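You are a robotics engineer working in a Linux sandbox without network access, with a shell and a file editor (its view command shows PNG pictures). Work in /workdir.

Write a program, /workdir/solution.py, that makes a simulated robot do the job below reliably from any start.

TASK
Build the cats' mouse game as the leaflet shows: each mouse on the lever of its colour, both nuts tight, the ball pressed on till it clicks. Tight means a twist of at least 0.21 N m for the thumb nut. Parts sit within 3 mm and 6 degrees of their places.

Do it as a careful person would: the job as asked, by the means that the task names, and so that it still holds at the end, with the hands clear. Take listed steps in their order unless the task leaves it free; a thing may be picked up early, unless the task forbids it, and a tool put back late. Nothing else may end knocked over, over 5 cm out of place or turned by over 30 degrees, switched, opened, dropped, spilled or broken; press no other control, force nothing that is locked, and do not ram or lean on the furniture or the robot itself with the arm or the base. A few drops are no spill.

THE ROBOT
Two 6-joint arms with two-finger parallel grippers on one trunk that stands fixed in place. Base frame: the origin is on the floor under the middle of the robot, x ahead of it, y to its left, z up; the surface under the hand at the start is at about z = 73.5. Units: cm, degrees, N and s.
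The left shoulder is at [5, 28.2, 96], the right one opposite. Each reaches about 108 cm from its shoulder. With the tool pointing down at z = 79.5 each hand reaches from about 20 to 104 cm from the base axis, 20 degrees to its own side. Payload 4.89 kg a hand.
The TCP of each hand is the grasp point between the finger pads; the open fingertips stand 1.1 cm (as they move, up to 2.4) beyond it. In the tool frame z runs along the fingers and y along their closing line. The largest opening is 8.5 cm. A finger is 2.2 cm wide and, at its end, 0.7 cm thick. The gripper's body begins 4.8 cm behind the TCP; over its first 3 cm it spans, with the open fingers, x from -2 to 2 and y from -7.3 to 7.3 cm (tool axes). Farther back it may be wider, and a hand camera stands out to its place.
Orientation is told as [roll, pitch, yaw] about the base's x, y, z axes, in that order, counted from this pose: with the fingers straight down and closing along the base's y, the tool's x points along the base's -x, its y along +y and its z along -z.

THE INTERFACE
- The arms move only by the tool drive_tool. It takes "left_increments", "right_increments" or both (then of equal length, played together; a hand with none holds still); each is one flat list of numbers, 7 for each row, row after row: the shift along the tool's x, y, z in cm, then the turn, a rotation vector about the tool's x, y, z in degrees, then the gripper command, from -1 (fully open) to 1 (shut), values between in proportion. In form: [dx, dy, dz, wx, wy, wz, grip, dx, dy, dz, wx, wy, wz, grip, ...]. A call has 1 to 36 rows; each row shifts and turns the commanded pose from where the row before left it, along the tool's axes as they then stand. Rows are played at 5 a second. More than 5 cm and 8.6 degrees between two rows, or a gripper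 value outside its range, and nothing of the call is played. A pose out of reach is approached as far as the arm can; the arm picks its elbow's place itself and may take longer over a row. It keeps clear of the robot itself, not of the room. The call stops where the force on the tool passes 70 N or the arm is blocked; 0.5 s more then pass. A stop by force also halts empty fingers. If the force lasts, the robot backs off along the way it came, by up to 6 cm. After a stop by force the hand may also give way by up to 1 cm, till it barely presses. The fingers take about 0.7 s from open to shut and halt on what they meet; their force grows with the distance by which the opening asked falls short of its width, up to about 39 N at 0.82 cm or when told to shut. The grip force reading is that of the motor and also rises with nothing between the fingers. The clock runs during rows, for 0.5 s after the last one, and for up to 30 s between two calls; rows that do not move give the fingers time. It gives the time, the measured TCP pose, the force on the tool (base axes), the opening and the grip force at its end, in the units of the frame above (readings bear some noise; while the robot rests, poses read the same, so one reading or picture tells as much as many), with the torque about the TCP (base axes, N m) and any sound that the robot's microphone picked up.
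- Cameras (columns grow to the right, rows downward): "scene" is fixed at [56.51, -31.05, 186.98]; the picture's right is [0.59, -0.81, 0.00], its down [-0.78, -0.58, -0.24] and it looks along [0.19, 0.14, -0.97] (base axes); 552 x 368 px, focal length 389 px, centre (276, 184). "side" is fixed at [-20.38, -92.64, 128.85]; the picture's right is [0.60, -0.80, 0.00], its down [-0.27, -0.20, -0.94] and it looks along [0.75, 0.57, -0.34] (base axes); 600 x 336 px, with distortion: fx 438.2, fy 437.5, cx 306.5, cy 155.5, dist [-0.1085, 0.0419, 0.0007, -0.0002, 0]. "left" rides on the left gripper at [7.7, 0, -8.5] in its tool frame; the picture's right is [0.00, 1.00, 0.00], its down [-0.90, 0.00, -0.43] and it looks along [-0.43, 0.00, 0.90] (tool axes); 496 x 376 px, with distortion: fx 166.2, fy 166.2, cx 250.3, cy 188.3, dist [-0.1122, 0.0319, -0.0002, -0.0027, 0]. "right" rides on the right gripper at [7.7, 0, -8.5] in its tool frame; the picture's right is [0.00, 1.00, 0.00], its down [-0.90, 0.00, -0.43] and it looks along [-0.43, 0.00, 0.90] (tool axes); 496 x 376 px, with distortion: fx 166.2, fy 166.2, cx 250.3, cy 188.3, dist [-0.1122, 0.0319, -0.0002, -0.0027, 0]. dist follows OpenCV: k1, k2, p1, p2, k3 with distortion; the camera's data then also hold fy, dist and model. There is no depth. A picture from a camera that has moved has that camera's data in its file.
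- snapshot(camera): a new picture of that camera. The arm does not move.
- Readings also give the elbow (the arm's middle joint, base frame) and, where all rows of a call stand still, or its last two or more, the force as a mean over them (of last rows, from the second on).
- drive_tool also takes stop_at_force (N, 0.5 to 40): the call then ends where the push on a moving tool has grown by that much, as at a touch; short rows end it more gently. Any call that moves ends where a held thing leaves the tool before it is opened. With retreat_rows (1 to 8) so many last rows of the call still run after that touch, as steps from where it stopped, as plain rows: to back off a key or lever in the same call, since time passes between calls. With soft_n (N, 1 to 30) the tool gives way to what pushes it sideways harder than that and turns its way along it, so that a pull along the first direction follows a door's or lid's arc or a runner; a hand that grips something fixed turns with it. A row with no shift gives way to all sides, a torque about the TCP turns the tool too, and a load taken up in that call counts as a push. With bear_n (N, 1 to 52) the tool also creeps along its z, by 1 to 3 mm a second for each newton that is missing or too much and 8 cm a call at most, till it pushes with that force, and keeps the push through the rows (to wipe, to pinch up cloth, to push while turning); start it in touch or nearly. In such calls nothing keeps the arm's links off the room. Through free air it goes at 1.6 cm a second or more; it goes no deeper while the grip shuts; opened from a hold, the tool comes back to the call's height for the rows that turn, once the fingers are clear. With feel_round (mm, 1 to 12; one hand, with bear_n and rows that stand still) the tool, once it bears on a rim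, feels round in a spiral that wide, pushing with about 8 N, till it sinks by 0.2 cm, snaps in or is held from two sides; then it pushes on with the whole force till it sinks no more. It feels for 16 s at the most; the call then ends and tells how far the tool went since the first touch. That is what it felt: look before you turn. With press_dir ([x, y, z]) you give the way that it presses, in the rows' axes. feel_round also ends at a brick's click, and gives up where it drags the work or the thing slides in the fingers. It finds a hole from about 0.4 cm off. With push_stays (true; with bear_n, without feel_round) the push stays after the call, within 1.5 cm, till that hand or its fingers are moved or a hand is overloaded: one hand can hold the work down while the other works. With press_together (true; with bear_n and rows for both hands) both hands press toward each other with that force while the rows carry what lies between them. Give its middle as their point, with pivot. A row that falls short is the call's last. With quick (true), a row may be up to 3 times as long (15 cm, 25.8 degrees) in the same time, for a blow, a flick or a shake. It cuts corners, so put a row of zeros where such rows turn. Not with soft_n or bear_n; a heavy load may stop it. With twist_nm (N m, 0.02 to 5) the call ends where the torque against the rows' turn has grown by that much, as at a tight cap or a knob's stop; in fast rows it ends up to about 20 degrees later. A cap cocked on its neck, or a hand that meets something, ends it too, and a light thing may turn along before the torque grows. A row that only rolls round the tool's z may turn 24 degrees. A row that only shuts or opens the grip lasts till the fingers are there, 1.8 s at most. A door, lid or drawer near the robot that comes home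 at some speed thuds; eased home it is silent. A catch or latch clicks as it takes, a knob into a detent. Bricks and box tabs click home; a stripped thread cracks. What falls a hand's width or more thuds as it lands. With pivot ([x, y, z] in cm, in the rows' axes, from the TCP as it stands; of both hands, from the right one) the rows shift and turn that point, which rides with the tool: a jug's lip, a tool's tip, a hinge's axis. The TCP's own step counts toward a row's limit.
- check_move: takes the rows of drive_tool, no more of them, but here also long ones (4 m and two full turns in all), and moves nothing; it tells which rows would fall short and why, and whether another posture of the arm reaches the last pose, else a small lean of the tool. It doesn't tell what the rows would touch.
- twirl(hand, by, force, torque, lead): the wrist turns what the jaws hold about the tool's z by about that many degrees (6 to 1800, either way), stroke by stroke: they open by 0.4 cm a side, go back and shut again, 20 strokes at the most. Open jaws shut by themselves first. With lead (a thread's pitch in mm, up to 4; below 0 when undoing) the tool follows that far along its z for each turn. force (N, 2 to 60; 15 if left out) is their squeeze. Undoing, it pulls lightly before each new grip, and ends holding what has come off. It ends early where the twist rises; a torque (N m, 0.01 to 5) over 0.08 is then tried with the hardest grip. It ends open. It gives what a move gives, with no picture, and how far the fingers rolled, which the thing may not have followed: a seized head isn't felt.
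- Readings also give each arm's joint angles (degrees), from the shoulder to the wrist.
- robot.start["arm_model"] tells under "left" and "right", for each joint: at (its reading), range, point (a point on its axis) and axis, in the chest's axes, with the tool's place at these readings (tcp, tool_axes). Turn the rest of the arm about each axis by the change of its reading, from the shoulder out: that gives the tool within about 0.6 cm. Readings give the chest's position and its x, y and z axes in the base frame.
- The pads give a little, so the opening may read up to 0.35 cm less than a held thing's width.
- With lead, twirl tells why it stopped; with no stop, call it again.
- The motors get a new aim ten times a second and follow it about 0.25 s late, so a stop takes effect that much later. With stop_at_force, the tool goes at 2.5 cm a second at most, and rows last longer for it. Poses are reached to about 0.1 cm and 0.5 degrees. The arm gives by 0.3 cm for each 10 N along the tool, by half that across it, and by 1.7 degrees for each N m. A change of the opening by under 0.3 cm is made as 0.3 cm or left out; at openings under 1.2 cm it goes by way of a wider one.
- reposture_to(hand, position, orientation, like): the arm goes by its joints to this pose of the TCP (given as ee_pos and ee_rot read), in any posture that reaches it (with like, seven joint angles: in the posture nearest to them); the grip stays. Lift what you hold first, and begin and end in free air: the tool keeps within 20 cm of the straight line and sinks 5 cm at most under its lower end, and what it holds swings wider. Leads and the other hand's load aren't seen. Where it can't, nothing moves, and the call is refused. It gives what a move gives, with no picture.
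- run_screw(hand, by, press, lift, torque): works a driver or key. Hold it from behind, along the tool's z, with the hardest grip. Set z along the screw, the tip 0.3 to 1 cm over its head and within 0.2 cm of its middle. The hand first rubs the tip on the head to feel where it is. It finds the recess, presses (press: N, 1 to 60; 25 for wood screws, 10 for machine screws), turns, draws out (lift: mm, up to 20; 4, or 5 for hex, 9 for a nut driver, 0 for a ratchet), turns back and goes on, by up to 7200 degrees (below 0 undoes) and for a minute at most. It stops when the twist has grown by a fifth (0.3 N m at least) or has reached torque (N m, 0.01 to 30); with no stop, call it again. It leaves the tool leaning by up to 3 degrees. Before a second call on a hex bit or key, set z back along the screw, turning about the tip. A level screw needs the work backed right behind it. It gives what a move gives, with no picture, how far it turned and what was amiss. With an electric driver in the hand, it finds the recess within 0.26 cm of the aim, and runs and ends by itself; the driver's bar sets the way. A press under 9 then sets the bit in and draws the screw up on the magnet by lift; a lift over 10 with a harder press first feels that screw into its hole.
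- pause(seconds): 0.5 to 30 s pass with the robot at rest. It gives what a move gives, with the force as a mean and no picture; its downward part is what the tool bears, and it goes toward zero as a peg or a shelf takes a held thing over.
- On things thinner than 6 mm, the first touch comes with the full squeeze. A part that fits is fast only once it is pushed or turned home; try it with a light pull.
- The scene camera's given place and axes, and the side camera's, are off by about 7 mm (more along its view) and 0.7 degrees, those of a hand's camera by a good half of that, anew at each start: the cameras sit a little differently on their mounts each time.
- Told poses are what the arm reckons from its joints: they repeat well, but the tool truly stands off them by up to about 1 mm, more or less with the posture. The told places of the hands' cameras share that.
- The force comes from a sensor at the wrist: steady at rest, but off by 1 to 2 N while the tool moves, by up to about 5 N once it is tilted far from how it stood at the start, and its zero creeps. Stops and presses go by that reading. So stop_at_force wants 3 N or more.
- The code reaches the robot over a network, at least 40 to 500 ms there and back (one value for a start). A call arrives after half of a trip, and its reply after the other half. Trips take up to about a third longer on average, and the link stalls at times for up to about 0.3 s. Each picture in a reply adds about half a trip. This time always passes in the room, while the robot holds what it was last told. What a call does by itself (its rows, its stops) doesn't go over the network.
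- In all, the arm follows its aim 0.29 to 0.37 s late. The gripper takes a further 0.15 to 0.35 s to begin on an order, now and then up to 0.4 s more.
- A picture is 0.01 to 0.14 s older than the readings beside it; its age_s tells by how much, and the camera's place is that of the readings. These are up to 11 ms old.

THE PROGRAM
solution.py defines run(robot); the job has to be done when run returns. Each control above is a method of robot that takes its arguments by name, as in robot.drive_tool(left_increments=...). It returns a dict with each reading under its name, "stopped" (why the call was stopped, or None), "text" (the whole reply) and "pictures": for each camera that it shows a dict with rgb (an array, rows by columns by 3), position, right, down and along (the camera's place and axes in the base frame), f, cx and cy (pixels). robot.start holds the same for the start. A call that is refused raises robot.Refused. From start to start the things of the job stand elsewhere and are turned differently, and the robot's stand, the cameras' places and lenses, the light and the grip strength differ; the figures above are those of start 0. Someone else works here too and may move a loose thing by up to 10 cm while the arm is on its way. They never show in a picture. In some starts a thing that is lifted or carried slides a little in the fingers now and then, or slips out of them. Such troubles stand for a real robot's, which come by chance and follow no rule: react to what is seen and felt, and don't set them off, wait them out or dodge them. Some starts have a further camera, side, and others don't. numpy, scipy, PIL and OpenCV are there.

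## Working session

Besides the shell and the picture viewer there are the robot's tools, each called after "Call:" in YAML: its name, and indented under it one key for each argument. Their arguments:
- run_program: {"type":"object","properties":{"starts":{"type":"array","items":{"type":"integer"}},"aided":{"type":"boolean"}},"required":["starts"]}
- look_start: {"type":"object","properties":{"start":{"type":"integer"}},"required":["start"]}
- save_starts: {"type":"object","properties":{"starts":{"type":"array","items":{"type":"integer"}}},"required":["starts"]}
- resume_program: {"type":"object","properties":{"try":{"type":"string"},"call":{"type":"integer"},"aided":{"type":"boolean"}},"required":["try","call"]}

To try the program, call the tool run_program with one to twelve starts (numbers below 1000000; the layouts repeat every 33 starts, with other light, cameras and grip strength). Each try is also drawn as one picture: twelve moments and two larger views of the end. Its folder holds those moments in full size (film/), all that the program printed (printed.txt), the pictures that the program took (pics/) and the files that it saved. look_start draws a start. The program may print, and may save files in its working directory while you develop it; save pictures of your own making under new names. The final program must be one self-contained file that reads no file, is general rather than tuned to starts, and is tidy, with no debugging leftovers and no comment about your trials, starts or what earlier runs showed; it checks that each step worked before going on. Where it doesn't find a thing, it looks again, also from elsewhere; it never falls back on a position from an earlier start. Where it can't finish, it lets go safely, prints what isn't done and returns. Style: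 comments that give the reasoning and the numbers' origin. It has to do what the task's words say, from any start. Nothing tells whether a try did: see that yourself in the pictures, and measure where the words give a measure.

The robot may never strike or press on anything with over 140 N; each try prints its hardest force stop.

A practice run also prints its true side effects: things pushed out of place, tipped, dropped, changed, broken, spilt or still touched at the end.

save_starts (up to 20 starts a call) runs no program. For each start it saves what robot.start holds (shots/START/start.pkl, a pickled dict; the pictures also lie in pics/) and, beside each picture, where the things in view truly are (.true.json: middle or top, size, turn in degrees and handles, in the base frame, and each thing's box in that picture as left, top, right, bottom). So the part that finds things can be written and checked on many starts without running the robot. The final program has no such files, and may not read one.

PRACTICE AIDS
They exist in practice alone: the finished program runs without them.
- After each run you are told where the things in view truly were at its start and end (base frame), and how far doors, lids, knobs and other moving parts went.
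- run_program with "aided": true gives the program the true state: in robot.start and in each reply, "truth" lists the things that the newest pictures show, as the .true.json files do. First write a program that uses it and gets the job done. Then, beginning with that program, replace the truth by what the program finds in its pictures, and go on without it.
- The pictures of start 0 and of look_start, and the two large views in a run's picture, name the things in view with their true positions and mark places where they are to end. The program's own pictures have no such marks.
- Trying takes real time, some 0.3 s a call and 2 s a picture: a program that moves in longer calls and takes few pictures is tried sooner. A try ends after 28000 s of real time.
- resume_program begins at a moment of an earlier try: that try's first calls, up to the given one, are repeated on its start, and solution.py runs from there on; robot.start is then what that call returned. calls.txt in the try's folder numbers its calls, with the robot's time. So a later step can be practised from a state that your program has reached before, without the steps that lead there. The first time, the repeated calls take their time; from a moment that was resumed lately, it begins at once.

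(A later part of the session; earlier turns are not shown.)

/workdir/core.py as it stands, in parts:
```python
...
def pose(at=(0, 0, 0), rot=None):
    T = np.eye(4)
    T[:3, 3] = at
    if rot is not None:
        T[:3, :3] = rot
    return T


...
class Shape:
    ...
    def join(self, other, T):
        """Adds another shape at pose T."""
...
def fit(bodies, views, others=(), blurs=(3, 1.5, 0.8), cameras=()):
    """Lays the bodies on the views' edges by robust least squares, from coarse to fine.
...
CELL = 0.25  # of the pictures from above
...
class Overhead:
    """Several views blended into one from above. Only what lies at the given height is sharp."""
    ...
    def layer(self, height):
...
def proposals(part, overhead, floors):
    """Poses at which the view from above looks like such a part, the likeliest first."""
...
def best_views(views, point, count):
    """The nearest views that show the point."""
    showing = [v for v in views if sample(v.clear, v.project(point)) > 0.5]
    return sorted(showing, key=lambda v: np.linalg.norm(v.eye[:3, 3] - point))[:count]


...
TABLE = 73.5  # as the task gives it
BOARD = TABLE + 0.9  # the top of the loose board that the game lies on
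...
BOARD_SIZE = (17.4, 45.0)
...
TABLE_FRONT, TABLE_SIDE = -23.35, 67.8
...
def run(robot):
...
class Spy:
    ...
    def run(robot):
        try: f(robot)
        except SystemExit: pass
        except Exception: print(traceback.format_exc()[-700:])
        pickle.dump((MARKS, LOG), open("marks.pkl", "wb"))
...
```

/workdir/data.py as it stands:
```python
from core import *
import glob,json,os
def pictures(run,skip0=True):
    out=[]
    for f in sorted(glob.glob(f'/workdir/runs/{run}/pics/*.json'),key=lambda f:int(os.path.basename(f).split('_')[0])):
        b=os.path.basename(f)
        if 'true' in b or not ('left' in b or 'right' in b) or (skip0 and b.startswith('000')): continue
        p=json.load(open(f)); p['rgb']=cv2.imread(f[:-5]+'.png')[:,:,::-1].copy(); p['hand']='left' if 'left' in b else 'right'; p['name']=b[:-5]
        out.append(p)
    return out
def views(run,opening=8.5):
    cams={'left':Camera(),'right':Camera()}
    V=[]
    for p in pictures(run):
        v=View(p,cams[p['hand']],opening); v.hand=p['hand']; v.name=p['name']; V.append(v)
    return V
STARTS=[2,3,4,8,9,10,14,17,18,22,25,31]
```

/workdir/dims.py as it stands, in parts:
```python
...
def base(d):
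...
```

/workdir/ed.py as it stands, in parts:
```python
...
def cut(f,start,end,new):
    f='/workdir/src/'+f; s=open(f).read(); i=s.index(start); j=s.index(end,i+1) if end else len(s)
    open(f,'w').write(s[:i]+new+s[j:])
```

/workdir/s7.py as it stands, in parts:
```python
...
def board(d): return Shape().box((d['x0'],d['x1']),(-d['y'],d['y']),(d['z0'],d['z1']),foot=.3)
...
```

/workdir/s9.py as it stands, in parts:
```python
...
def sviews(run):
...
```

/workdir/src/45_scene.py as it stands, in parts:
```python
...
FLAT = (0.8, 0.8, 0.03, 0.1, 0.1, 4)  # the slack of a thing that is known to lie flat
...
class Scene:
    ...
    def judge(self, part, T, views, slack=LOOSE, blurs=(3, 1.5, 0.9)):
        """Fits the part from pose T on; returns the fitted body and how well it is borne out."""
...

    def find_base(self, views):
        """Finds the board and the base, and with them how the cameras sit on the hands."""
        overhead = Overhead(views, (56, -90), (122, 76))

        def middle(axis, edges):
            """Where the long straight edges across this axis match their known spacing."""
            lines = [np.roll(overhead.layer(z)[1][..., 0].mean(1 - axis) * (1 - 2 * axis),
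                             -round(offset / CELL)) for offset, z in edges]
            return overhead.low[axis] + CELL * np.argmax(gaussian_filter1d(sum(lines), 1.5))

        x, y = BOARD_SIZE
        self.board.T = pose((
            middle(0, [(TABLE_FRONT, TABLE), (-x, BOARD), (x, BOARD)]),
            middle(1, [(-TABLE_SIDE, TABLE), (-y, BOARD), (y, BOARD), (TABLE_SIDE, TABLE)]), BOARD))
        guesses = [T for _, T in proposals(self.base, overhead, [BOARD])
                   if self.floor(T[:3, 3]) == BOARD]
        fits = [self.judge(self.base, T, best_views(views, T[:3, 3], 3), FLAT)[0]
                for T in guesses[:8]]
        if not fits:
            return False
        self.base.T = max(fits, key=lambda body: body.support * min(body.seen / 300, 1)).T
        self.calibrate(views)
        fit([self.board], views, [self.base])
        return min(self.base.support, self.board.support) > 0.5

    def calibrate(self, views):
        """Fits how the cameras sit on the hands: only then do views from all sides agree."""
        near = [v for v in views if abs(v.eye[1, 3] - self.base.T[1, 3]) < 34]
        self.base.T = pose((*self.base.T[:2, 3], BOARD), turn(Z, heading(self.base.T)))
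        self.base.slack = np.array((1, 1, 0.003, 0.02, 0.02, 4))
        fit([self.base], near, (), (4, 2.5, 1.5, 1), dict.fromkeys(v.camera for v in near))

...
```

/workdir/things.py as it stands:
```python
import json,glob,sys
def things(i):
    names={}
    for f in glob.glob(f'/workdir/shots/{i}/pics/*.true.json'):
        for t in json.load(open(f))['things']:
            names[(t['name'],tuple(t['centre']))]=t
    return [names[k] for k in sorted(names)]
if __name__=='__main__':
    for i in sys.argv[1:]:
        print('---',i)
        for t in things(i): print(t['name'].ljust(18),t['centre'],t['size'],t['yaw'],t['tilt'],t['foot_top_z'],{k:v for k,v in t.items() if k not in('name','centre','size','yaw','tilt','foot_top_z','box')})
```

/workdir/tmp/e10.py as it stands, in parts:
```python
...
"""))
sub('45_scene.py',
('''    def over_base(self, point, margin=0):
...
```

```bash
cd /workdir; nproc; cat > tmp/u4.py <<'E'
import sys,glob,os; sys.path.insert(0,'/workdir')
from s9 import *
from things import things
from scipy.signal import find_peaks
from multiprocessing import Pool
def one(run):
    V=sviews(run)[:14]; overhead=Overhead(V,(56,-90),(122,76)); out=[run]
    b=[t for t in things(int(run.split('start')[1])%33) if t['name']=='beech base'][0]['centre']
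    x,y=BOARD_SIZE
    for axis,edges,true in (0,[(TABLE_FRONT, TABLE), (-x, BOARD), (x, BOARD)],b[0]-4.9),(1,[(-TABLE_SIDE, TABLE), (-y, BOARD), (y, BOARD), (TABLE_SIDE, TABLE)],b[1]):
        lines=[np.roll(overhead.layer(z)[1][..., 0].mean(1 - axis) * (1 - 2 * axis), -round(offset / CELL)) for offset, z in edges]
        s=gaussian_filter1d(sum(lines),1.5); p,_=find_peaks(s); p=p[np.argsort(-s[p])][:3]
        out+=[' |',*[f"{overhead.low[axis]+CELL*k-true:5.1f}:{s[k]:.2f}" for k in p]]
        if axis==1:
            w=[k for k in find_peaks(s)[0] if abs(overhead.low[1]+CELL*k-true)<12]; w=sorted(w,key=lambda k:-s[k])[:2]
            out+=[' win',*[f"{overhead.low[axis]+CELL*k-true:5.1f}:{s[k]:.2f}" for k in w]]
    return ' '.join(out)
runs=[os.path.basename(r) for r in sorted(glob.glob('runs/008*')+glob.glob('runs/03[2-4]*')+glob.glob('runs/028*'))]
with Pool(4) as p:
    for l in p.map(one,runs): print(l)
E
time python3 tmp/u4.py
```

```text
2
008_start10  |  -0.0:1.02   9.0:0.38   6.0:0.32  |  -0.2:1.64  22.5:1.16  11.8:0.95  win  -0.2:1.64  11.8:0.95
008_start14  |  -0.0:1.12  -6.0:0.38  24.7:0.29  |  -0.2:1.36  22.0:0.99 -22.8:0.91  win  -0.2:1.36  11.0:0.51
008_start17  |  -0.3:1.11  -6.3:0.44   6.0:0.34  |  -0.2:1.80  22.2:1.21 -22.5:0.79  win  -0.2:1.80  11.5:0.62
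008_start18  |   0.2:1.02   9.2:0.40   2.7:0.37  |   0.0:1.72  22.8:1.46 -30.2:1.15  win   0.0:1.72  11.8:0.78
008_start2  |  -0.3:1.04   2.5:0.46  24.7:0.34  |  -0.2:1.99  22.2:1.29 -22.8:1.12  win  -0.2:1.99  -6.0:0.79
008_start22  |   0.5:1.07  -5.3:0.40   2.7:0.40  |  -0.2:1.53  22.2:0.99  11.8:0.97  win  -0.2:1.53  11.8:0.97
008_start25  |  -0.5:0.70 -24.0:0.47   8.5:0.40  |   0.2:1.91  22.8:1.38 -22.2:1.07  win   0.2:1.91  -3.0:0.73
008_start3  |  -0.0:1.06   6.2:0.36   2.7:0.33  |  -0.5:1.62  22.2:1.37 -53.8:0.95  win  -0.5:1.62  11.2:0.91
008_start31  |  -0.3:1.03   3.2:0.37  -6.3:0.36  |  -0.2:1.75 -22.5:0.94  22.5:0.93  win  -0.2:1.75  -3.0:0.61
008_start4  |  -0.0:0.95   8.7:0.45   6.0:0.37  |  -0.2:1.66  22.5:1.24 -30.2:0.89  win  -0.2:1.66  -3.0:0.78
008_start8  |  -0.3:1.15   1.5:0.46 -24.0:0.39  |   0.2:1.79  23.0:1.31 -18.2:0.84  win   0.2:1.79  -3.5:0.40
008_start9  |   0.2:0.86   6.0:0.38   4.0:0.35  |  -0.2:1.73  22.5:1.38 -30.0:1.10  win  -0.2:1.73  -6.5:0.78
028_start0  |  -0.3:1.07   5.7:0.46   8.7:0.37  |   0.0:1.84  22.5:1.18 -22.2:0.93  win   0.0:1.84  10.5:0.57
028_start14  |  -0.0:1.08  -6.0:0.33   6.2:0.28  |  -0.2:1.56  22.0:1.12 -22.8:0.90  win  -0.2:1.56  10.2:0.55
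028_start5  |  -0.0:1.10   3.2:0.45  -5.8:0.37  |  -0.2:1.75 -22.2:1.01  30.5:0.92  win  -0.2:1.75  10.8:0.64
028_start7  |   0.2:0.77   3.0:0.47   9.0:0.40  |  -0.5:1.70  22.2:1.07 -53.8:0.92  win  -0.5:1.70  10.8:0.46
032_start1  |  -0.5:0.76   9.5:0.39   4.2:0.34  |  -0.5:1.71  22.0:1.23 -23.0:1.07  win  -0.5:1.71  10.2:0.70
032_start9  |   0.2:0.89   4.0:0.39   6.0:0.36  |  -0.2:1.69  30.0:1.32  22.2:1.24  win  -0.2:1.69  -6.5:0.85
033_start35  |   0.2:1.00   2.5:0.47  -6.0:0.36  |  -0.2:1.34  22.8:1.08  30.2:1.06  win  -0.2:1.34  -4.5:0.59
033_start36  |  -0.0:0.97   5.5:0.41   2.7:0.38  |   0.0:1.99  22.2:1.39 -22.2:1.21  win   0.0:1.99  11.0:0.50
033_start37  |  -0.3:1.03   8.7:0.48 -25.3:0.36  |  -0.5:1.17  22.5:1.14  53.0:0.98  win  -0.5:1.17  -6.0:0.69
033_start39  |   0.2:1.21   2.5:0.56  -5.5:0.47  |  -0.2:1.76  22.2:1.05 -53.8:0.99  win  -0.2:1.76  10.5:0.57
033_start43  |  -0.3:0.98   8.7:0.43   5.7:0.40  |  -0.2:1.60  22.2:1.13 -22.8:1.01  win  -0.2:1.60  10.8:0.67
033_start44  |   0.2:0.91   3.0:0.46  -5.5:0.41  |  -0.2:1.88 -22.0:1.38  22.0:1.16  win  -0.2:1.88   9.8:0.53
034_start37  |  -0.3:1.00   8.7:0.49 -25.3:0.34  |  22.5:1.18  -0.5:1.16  52.8:0.99  win  -0.5:1.16  -6.0:0.69
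034_start5  |  -0.0:1.09   3.2:0.45  -5.8:0.35  |  -0.2:1.77 -22.2:1.02  30.5:0.93  win  -0.2:1.77  10.8:0.64
034_start51  |  -0.0:0.99   9.0:0.45 -25.8:0.43  |  -0.8:1.74  21.8:1.22 -31.0:1.04  win  -0.8:1.74  10.0:0.63
034_start55  |  -0.0:0.96   2.2:0.44  -5.8:0.27  |  -1.2:1.14 -21.2:1.09 -54.8:0.99  win  -1.2:1.14   0.8:0.91
034_start58  |  -0.3:1.00   5.7:0.51 -25.0:0.51  |  -0.2:1.62  22.2:1.40 -22.5:1.14  win  -0.2:1.62  -3.5:0.79
034_start8  |  -0.3:1.13   1.7:0.49 -24.3:0.34  |   0.2:1.76  22.8:1.22 -22.5:0.84  win   0.2:1.76  11.2:0.61
real	0m12.326s
user	0m19.456s
sys	0m2.340s
```

```bash
cd /workdir; python3 - <<'E'
from ed import *
cut('45_scene.py','    def find_base(self, views):','    def calibrate(self, views):','''    def find_base(self, views):
        """Finds the base, with it how the cameras sit on the hands, and the board under it."""
        region = (56, -90), (122, 76)
        fits = [self.judge(self.base, T, best_views(views, T[:3, 3], 3), FLAT)[0]
                for _, T in proposals(self.base, Overhead(views, *region), [BOARD])[:10]]
        if not fits:
            return False
        self.base.T = max(fits, key=lambda body: body.support * min(body.seen / 300, 1)).T
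        self.calibrate(views)
        overhead = Overhead(views, *region)

        def middle(axis, edges, near, within):
            """Where the long straight edges across this axis match their known spacing."""
            lines = [np.roll(overhead.layer(z)[1][..., 0].mean(1 - axis) * (1 - 2 * axis),
                             -round(offset / CELL)) for offset, z in edges]
            places = overhead.low[axis] + CELL * np.arange(len(lines[0]))
            return places[np.argmax(gaussian_filter1d(sum(lines), 1.5) * (abs(places - near) < within))]

        # The base lies about in the board's middle. Farther off, the table's ends would pass for
        # the board's, which are 23 from them.
        (x, y), near = BOARD_SIZE, self.base.T[:2, 3]
        self.board.T = pose((
            middle(0, [(TABLE_FRONT, TABLE), (-x, BOARD), (x, BOARD)], near[0], x),
            middle(1, [(-TABLE_SIDE, TABLE), (-y, BOARD), (y, BOARD), (TABLE_SIDE, TABLE)], near[1], 11.5),
            BOARD))
        fit([self.board], views, [self.base])
        return min(self.base.support, self.board.support) > 0.5

''')
E
cat ed.py; sed -n '/def find_base(/,/def find_parts/p' src/45_scene.py | tail -15; grep -n "===== step\|SETBACK" runs/034_start55/log.txt | cut -c1-150 | tail -50
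```

```text
def sub(f,*pairs):
    f='/workdir/src/'+f; s=open(f).read()
    for a,b in pairs:
        assert s.count(a)>=1,(f,a); s=s.replace(a,b)
    open(f,'w').write(s)
def cut(f,start,end,new):
    f='/workdir/src/'+f; s=open(f).read(); i=s.index(start); j=s.index(end,i+1) if end else len(s)
    open(f,'w').write(s[:i]+new+s[j:])
        self.board.T = pose((
            middle(0, [(TABLE_FRONT, TABLE), (-x, BOARD), (x, BOARD)], near[0], x),
            middle(1, [(-TABLE_SIDE, TABLE), (-y, BOARD), (y, BOARD), (TABLE_SIDE, TABLE)], near[1], 11.5),
            BOARD))
        fit([self.board], views, [self.base])
        return min(self.base.support, self.board.support) > 0.5

    def calibrate(self, views):
        """Fits how the cameras sit on the hands: only then do views from all sides agree."""
        near = [v for v in views if abs(v.eye[1, 3] - self.base.T[1, 3]) < 34]
        self.base.T = pose((*self.base.T[:2, 3], BOARD), turn(Z, heading(self.base.T)))
        self.base.slack = np.array((1, 1, 0.003, 0.02, 0.02, 4))
        fit([self.base], near, (), (4, 2.5, 1.5, 1), dict.fromkeys(v.camera for v in near))

    def find_parts(self, views):
2:[43] ===== step ('lever', 'red') t=68
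24:[113] ===== step ('lever', 'yellow') t=268
33:[132] ===== step ('lever', 'green') t=300
38:[145] SETBACK the green lever is not in the fingers
40:[149] ===== step ('lever', 'green') t=340
49:[174] ===== step ('lever', 'blue') t=391
58:[193] ===== step ('keeper', 'brown') t=426
72:[227] ===== step ('mouse', 'red') t=498
88:[263] ===== step ('mouse', 'yellow') t=580
97:[286] ===== step ('mouse', 'green') t=632
106:[305] ===== step ('mouse', 'blue') t=665
121:[343] ===== step ('block', 'white') t=754
133:[365] ===== step ('block', 'white') t=804
143:[395] SETBACK the white block is not in the fingers
145:[399] ===== step ('block', 'white') t=886
155:[438] SETBACK the white block is not in the fingers
157:[443] ===== step ('block', 'white') t=987
166:[472] ===== step ('wall', 'white') t=1060
176:[492] ===== step ('lid', 'cheese') t=1099
186:[515] ===== step ('nut', 'brass') t=1145
206:[579] SETBACK a nut does not take its thread
209:[587] ===== step ('nut', 'brass') t=1327
224:[635] SETBACK the brass nut is not in the fingers
226:[640] ===== step ('nut', 'brass') t=1456
232:[667] SETBACK the brass nut is not in the fingers
234:[671] ===== step ('nut', 'brass') t=1537
247:[712] ===== step ('nut', 'brass') t=1749
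252:[725] SETBACK the brass nut is not in the fingers
254:[730] ===== step ('nut', 'brass') t=1808
280:[810] SETBACK the brass nut does not come to stand upright
282:[814] ===== step ('nut', 'brass') t=2027
308:[890] SETBACK the brass nut does not come to stand upright
310:[894] ===== step ('nut', 'brass') t=2232
315:[912] SETBACK the brass nut is not in the fingers
317:[916] ===== step ('nut', 'brass') t=2287
341:[989] SETBACK a nut did not get tight
343:[993] ===== step ('nut', 'brass') t=2468
375:[1086] SETBACK the brass nut does not come to stand upright
377:[1090] ===== step ('nut', 'brass') t=2718
408:[1177] SETBACK the brass nut does not come to stand upright
410:[1181] ===== step ('nut', 'brass') t=2976
425:[1227] SETBACK the brass nut is not in the fingers
```

```bash
cd /workdir; sed -n '186,345p' runs/034_start55/log.txt | cut -c1-215
```

```text
[515] ===== step ('nut', 'brass') t=1145
[520] holds brass nut [70.72 27.91 74.49] [-11.83  45.96   0.28] merit 0.88 lean 13 flat False
[520] plan brass nut [70.72 27.91 74.49] merit 0.88 lean 13 flat False None
[523] take brass nut left angles [-3.59 14.44 74.68] shift [0.03 0.01 0.04] 2.2deg merit 0.91
[526]    width 2.71 2.8 off [-0.01 -0.07 -0.  ] [0.11 0.16 0.3 ] F [0.7 0.1 0.9] None
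[526]    draw in [12.89 -1.7   1.37] 1.11 2.3
[529]    set down [ 0.05 -0.01  0.06] True
[535] holds brass nut [81.77  7.66 75.16] [-0.6  25.8   0.88] merit 0.92 lean 0 flat True
[535] plan brass nut [81.77  7.66 75.16] merit 0.92 lean 0 flat True 1.0
[541] take brass nut right angles [-0.   -0.03 29.8 ] shift [-0.12 -0.01 -0.  ] 0.0deg merit 0.92
[544]    width 2.81 2.8 off [ 0.04  0.   -0.08] [-0.1   0.27  0.  ] F [ 1.  -0.3  1.1] None
[548]    line up [-0.03  0.06 -1.4 ] [0.31 0.64 0.33] held [ 0.02  0.05 -0.02] [ 0.04 -0.02  0.  ] base 0.07 [-0.1   0.49 -0.44] sup [0.69 0.87]
[550]    line up [ 0.06 -0.03 -0.03] [-0.01  0.06 -0.09] held [ 0.02  0.05 -0.02] [ 0.04 -0.    0.  ] base 0.07 [-0.11  0.61 -0.43] sup [0.7  0.88]
[554]    thread [0. 0. 0.] 1.3 [-0.06 -0.05  0.88]
[558]    thread [0.15 0.08 0.  ] 1.37 [0.09 0.11 1.35]
[562]    thread [0.   0.17 0.  ] 1.36 [-0.03  0.23  1.35]
[566]    thread [-0.15  0.08  0.  ] 1.36 [-0.13  0.11  1.34]
[570]    thread [-0.15 -0.08  0.  ] 1.36 [-0.18 -0.12  1.34]
[574]    thread [-0.   -0.17  0.  ] 1.34 [-0.04 -0.15  1.33]
[578]    thread [ 0.15 -0.09  0.  ] 1.35 [ 0.13 -0.07  1.35]
[579] SETBACK a nut does not take its thread
[581]    set down [ 0.06  0.08 -0.02] True
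[587] base [ 82.4  -17.73  74.47] [-0.12  0.11 -1.1 ] [0.81]
[587] ===== step ('nut', 'brass') t=1327
[598] holds brass nut [81.89  7.71 75.16] [-1.   25.42  0.74] merit 0.94 lean 0 flat True
[598] plan brass nut [81.89  7.71 75.16] merit 0.94 lean 0 flat True None
[601] take brass nut left angles [-0.01 39.98 59.99] shift [0.03 0.06 0.01] 0.0deg merit 0.98
[604]    width 2.81 2.8 off [-0.03 -0.02 -0.03] [-0.18 -0.12  0.24] F [ 1.6 -0.9  0.8] None
[606]    set down [-0.04  0.    0.09] True
[612] holds brass nut [88.05 14.04 75.76] [ 5.03 31.87  1.37] merit 0.94 lean 90 flat True
[612] plan brass nut [88.05 14.04 75.76] merit 0.94 lean 90 flat True None
[615] take brass nut left angles [  0.     0.05 -30.75] shift [ 0.01 -0.01  0.01] 0.2deg merit 0.87
[618]    width 2.71 2.8 off [-0.06  0.05  0.04] [-0.2   0.05 -0.15] F [0.  0.3 0.9] None
[620]    set down [-0.03 -0.01 -0.01] True
[626] holds brass nut [89.87 17.55 75.77] [ 6.78 35.42  1.39] merit 0.82 lean 90 flat True
[626] plan brass nut [89.87 17.55 75.77] merit 0.82 lean 90 flat True None
[629] take brass nut left angles [ 0.    0.1  28.57] shift [0.02 0.02 0.02] 0.6deg merit 0.89
[632]    width 2.76 2.8 off [-0.02 -0.06  0.06] [0.3  0.2  0.23] F [-0.2  0.2  1.5] None
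[635] SETBACK the brass nut is not in the fingers
[640] base [ 82.43 -17.75  74.47] [-0.15 -0.06 -1.08] [0.84]
[640] ===== step ('nut', 'brass') t=1456
[658] holds brass nut [ 64.57 -58.45  74.22] [-17.09 -41.03  -0.33] merit 0.91 lean 0 flat True
[658] plan brass nut [ 64.57 -58.45  74.22] merit 0.91 lean 0 flat True 1.3
[661] take brass nut right angles [ 0.01 -0.04 -0.  ] shift [-0.01  0.02 -0.01] 0.0deg merit 0.88
[664]    width 2.71 2.8 off [0.03 0.08 0.09] [-0.01 -0.04  0.  ] F [ 0.7 -0.8  0.7] None
[664]    draw in [13.88 -1.83  1.63] 2.12 5.39
[667] SETBACK the brass nut is not in the fingers
[671] base [ 82.43 -17.73  74.46] [-0.1   0.03 -1.09] [0.82]
[671] ===== step ('nut', 'brass') t=1537
[681] holds brass nut [ 78.36 -60.26  75.12] [ -3.26 -42.61   0.58] merit 0.91 lean 0 flat True
[681] plan brass nut [ 78.36 -60.26  75.12] merit 0.91 lean 0 flat True 0.9
[684] take brass nut right angles [ -0.02  -0.03 -30.  ] shift [ 0.    0.   -0.01] 0.0deg merit 0.88
[687]    width 2.71 2.8 off [-0.05  0.05 -0.04] [ 0.12 -0.13 -0.3 ] F [ 0.8 -1.   0.5] None
[691]    line up [ 0.2   0.13 -1.64] [0.09 0.66 0.18] held [ 0.04  0.05 -0.05] [ 0.05 -0.31  0.  ] base 0.06 [-0.07  0.37 -1.  ] sup [0.72 0.85]
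[693]    line up [ 0.04 -0.03  0.01] [0.43 0.08 0.26] held [ 0.05  0.05 -0.06] [ 0.07 -0.42  0.  ] base 0.05 [-0.04  0.41 -0.99] sup [0.74 0.87]
[697]    thread [0. 0. 0.] 0.79 [0.05 0.   0.74]
[701]    nut [ 4.32 15.77 10.08] 0.88 [-0.13 -0.04  0.47]
[703]    twirl [-0.05  0.05  0.25] [   0.1    0.8 -129.8] ['fingers rolled: 1030.0', 'strokes: 7']
[706]    nut [ 4.39 15.8   9.65] 0.8 [-0.03 -0.    0.27]
[708]    twirl [-0.08  0.08 -0.06] [  0.2   1.  -45.9] ['fingers rolled: 978.0', 'strokes: 8', 'stopped: the twist at the wrist rose to the torque asked for']
[712]    seated [-0.12 -0.02  0.1 ] [ 0.63  0.03 -0.03] off 0.17 sup 0.83 0.74 base [ 82.32 -17.64  74.45] [-0.25  0.64 -0.96]
[712] ===== step ('nut', 'brass') t=1749
[717] holds brass nut [82.47 15.39 75.17] [-0.41 33.03  0.85] merit 0.87 lean 180 flat True
[717] plan brass nut [82.47 15.39 75.17] merit 0.87 lean 180 flat True None
[720] take brass nut left angles [ -0.01  -0.05 -15.  ] shift [0.03 0.01 0.02] 0.0deg merit 0.80
[723]    width 2.81 2.8 off [-0.02  0.12 -0.01] [-0.09 -0.15 -0.2 ] F [ 0.2 -0.1  1.4] None
[725] SETBACK the brass nut is not in the fingers
[730] base [ 82.4  -17.68  74.46] [-0.1   0.1  -1.12] [0.85]
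[730] ===== step ('nut', 'brass') t=1808
[741] holds brass nut [82.43 16.25 75.05] [-0.64 33.93  0.64] merit 0.86 lean 0 flat True
[741] plan brass nut [82.43 16.25 75.05] merit 0.86 lean 0 flat True None
[747] take brass nut right angles [  0.   -14.98  30.  ] shift [-0.28 -0.21 -0.03] 0.0deg merit 0.80
[750]    width 2.76 2.8 off [-0.03 -0.03 -0.03] [ 0.1  -0.18  0.  ] F [0.7 0.3 0.9] None
[752]    set down [ 0.08  0.01 -0.14] True
[758] holds brass nut [ 92.02 -44.34  75.13] [ 10.13 -26.47   0.63] merit 0.86 lean 180 flat True
[758] plan brass nut [ 92.02 -44.34  75.13] merit 0.86 lean 180 flat True None
[761] take brass nut right angles [  0.01  -0.04 -15.  ] shift [-0.01  0.01 -0.01] 0.0deg merit 0.81
[764]    width 2.76 2.8 off [ 0.   -0.04  0.11] [0.09 0.36 0.  ] F [ 0.7 -0.7  0.4] None
[766]    set down [-0.05  0.04 -0.06] True
[772] holds brass nut [ 91.53 -44.21  75.12] [  9.64 -26.35   0.63] merit 0.83 lean 180 flat True
[772] plan brass nut [ 91.53 -44.21  75.12] merit 0.83 lean 180 flat True None
[775] take brass nut right angles [ -0.01   0.   -15.  ] shift [ 0.    0.   -0.01] 0.0deg merit 0.83
[778]    width 2.76 2.8 off [ 0.04 -0.03  0.  ] [-0.09 -0.1  -0.2 ] F [ 0.7 -1.3  0.8] None
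[780]    set down [ 0.07 -0.01 -0.03] True
[786] holds brass nut [ 91.7  -44.29  75.13] [  9.81 -26.43   0.63] merit 0.81 lean 180 flat True
[786] plan brass nut [ 91.7  -44.29  75.13] merit 0.81 lean 180 flat True None
[789] take brass nut right angles [  0.01  -0.03 -15.  ] shift [-0.01  0.01 -0.01] 0.0deg merit 0.83
[792]    width 2.76 2.8 off [-0.02  0.02  0.05] [0.09 0.07 0.  ] F [ 0.5 -1.2  0.2] None
[794]    set down [-0.02  0.01 -0.04] True
[800] holds brass nut [ 91.58 -44.24  75.13] [  9.69 -26.38   0.64] merit 0.83 lean 180 flat True
[800] plan brass nut [ 91.58 -44.24  75.13] merit 0.83 lean 180 flat True None
[803] take brass nut right angles [  0.    -0.02 -15.  ] shift [-0.01  0.02 -0.01] 0.0deg merit 0.80
[806]    width 2.76 2.8 off [-0.02  0.06  0.12] [-0.2  -0.22  0.2 ] F [ 1.2 -1.5  0.2] None
[808]    set down [ 0.02 -0.03 -0.02] True
[810] SETBACK the brass nut does not come to stand upright
[814] base [ 82.43 -17.65  74.46] [ 0.01 -0.12 -1.04] [0.83]
[814] ===== step ('nut', 'brass') t=2027
[824] holds brass nut [ 91.63 -44.3   75.13] [  9.68 -26.48   0.65] merit 0.83 lean 180 flat True
[824] plan brass nut [ 91.63 -44.3   75.13] merit 0.83 lean 180 flat True None
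[827] take brass nut right angles [ 0.02 -0.04 30.  ] shift [-0.01  0.   -0.  ] 0.0deg merit 0.80
[830]    width 2.81 2.8 off [ 0.01  0.01 -0.03] [-0.22 -0.14  0.  ] F [ 1.4 -1.1  0. ] None
[832]    set down [ 0.03 -0.03 -0.03] True
[838] holds brass nut [ 83.6  -44.32  75.12] [  1.66 -26.64   0.66] merit 0.79 lean 180 flat True
[838] plan brass nut [ 83.6  -44.32  75.12] merit 0.79 lean 180 flat True None
[841] take brass nut right angles [  0.01  -0.   -14.8 ] shift [-0.    0.02 -0.01] 0.0deg merit 0.83
[844]    width 2.81 2.8 off [ 0.01 -0.04  0.03] [ 0.19  0.3  -0.2 ] F [ 1.3 -1.2 -0.2] None
[846]    set down [ 0.01  0.   -0.04] True
[852] holds brass nut [ 89.57 -44.23  75.13] [  7.63 -26.45   0.66] merit 0.82 lean 180 flat True
[852] plan brass nut [ 89.57 -44.23  75.13] merit 0.82 lean 180 flat True None
[855] take brass nut right angles [ 0.02 -0.04 29.7 ] shift [-0.01 -0.   -0.  ] 0.0deg merit 0.82
[858]    width 2.81 2.8 off [-0.02  0.03  0.06] [0.18 0.26 0.3 ] F [ 1.2 -1.3  2.7] None
[860]    set down [-0.03 -0.08 -0.01] True
[866] holds brass nut [ 83.55 -44.33  75.12] [  1.61 -26.66   0.66] merit 0.81 lean 180 flat True
[866] plan brass nut [ 83.55 -44.33  75.12] merit 0.81 lean 180 flat True None
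[869] take brass nut right angles [  0.01  -0.   -14.9 ] shift [-0.01  0.01 -0.01] 0.0deg merit 0.83
[872]    width 2.81 2.8 off [ 0.03 -0.02 -0.02] [ 0.19 -0.2  -0.1 ] F [ 1.3 -1.1 -0.1] None
[874]    set down [ 0.06  0.07 -0.06] True
[880] holds brass nut [ 89.64 -44.16  75.13] [  7.69 -26.38   0.66] merit 0.83 lean 180 flat True
[880] plan brass nut [ 89.64 -44.16  75.13] merit 0.83 lean 180 flat True None
[883] take brass nut right angles [-0.01 -0.03 29.8 ] shift [-0.02  0.   -0.  ] 0.0deg merit 0.82
[886]    width 2.81 2.8 off [0.01 0.01 0.03] [0.21 0.07 0.2 ] F [ 0.6 -1.   0.4] None
[888]    set down [-0.   -0.08 -0.04] True
[890] SETBACK the brass nut does not come to stand upright
[894] base [ 82.43 -17.65  74.45] [-0.   -0.1  -1.17] [0.81]
[894] ===== step ('nut', 'brass') t=2232
[904] holds brass nut [ 83.63 -44.35  75.13] [  1.74 -26.67   0.67] merit 0.79 lean 180 flat True
[904] plan brass nut [ 83.63 -44.35  75.13] merit 0.79 lean 180 flat True None
[907] take brass nut right angles [ 0.01 -0.05 30.  ] shift [-0.03  0.01 -0.01] 0.0deg merit 0.81
[910]    width 2.76 2.8 off [0.11 0.03 0.01] [ 0.09 -0.35 -0.2 ] F [ 1.2 -1.5 -0.4] None
[912] SETBACK the brass nut is not in the fingers
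[916] base [ 82.46 -17.65  74.45] [ 0.01 -0.13 -1.18] [0.82]
[916] ===== step ('nut', 'brass') t=2287
[926] holds brass nut [ 87.15 -44.32  75.13] [  5.24 -26.57   0.67] merit 0.83 lean 180 flat True
[926] plan brass nut [ 87.15 -44.32  75.13] merit 0.83 lean 180 flat True None
[929] take brass nut right angles [-0.03 -0.05 75.  ] shift [-0.01  0.01 -0.  ] 0.0deg merit 0.82
[932]    width 2.76 2.8 off [ 0.01 -0.01  0.  ] [ 0.03 -0.05 -0.1 ] F [ 0.7 -1.2 -0.6] None
[934]    set down [-0.01  0.02 -0.  ] True
[940] holds brass nut [ 83.58 -44.27  74.56] [  1.67 -26.59   0.11] merit 0.78 lean 18 flat False
[940] plan brass nut [ 83.58 -44.27  74.56] merit 0.78 lean 18 flat False None
[943] take brass nut right angles [-0.   -4.42 -9.88] shift [ 0.01 -0.01  0.02] 5.1deg merit 0.89
[946]    width 2.71 2.8 off [-0.01 -0.05 -0.06] [-0.02 -0.02 -0.22] F [ 0.8 -1.  -0.9] None
[948]    set down [-0.06  0.03 -0.16] True
[954] holds brass nut [ 85.47 -50.26  75.12] [  3.68 -32.54   0.67] merit 0.78 lean 180 flat True
[954] plan brass nut [ 85.47 -50.26  75.12] merit 0.78 lean 180 flat True None
[957] take brass nut right angles [  0.02  -0.05 -15.  ] shift [-0.    0.01 -0.01] 0.0deg merit 0.83
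[960]    width 2.71 2.8 off [0.01 0.01 0.03] [-0.02  0.05  0.  ] F [ 0.6 -1.3 -0.8] None
[962]    set down [-0.03 -0.03 -0.02] True
[968] holds brass nut [ 81.65 -44.19  75.08] [ -0.27 -26.55   0.63] merit 0.83 lean 0 flat True
[968] plan brass nut [ 81.65 -44.19  75.08] merit 0.83 lean 0 flat True 0.2
[971] take brass nut right angles [ -0.01   0.   -60.  ] shift [-0.16 -0.01 -0.08] 0.0deg merit 0.79
[974]    width 2.71 2.8 off [ 0.01 -0.    0.  ] [-0.09  0.   -0.1 ] F [ 0.6 -1.3 -0.3] None
[978]    line up [-0.05  0.12 -1.29] [-0.37 -0.67  0.29] held [0.07 0.05 0.16] [ 0.01  0.56 -0.  ] base 0.08 [-0.19  0.02 -1.13] sup [0.73 0.64]
[980]    line up [-0.02 -0.03  0.02] [ 0.09  0.09 -0.2 ] held [0.06 0.06 0.18] [ 0.03  0.67 -0.  ] base 0.08 [-0.18  0.06 -1.12] sup [0.73 0.65]
[984]    thread [0. 0. 0.] 0.77 [ 0.08  0.05 -0.36]
[988]    nut [ 4.65 -6.83  9.17] 0.45 [ 0.14 -0.06  0.29]
[989] SETBACK a nut did not get tight
[993] base [ 82.41 -17.67  74.46] [-0.13  0.04 -1.1 ] [0.82]
[993] ===== step ('nut', 'brass') t=2468
[999] base [ 82.48 -17.65  74.42] [-0.04 -0.17 -0.95] [0.77]
[1005] base [ 82.45 -17.66  74.45] [-0.13 -0.02 -1.14] [0.78]
```

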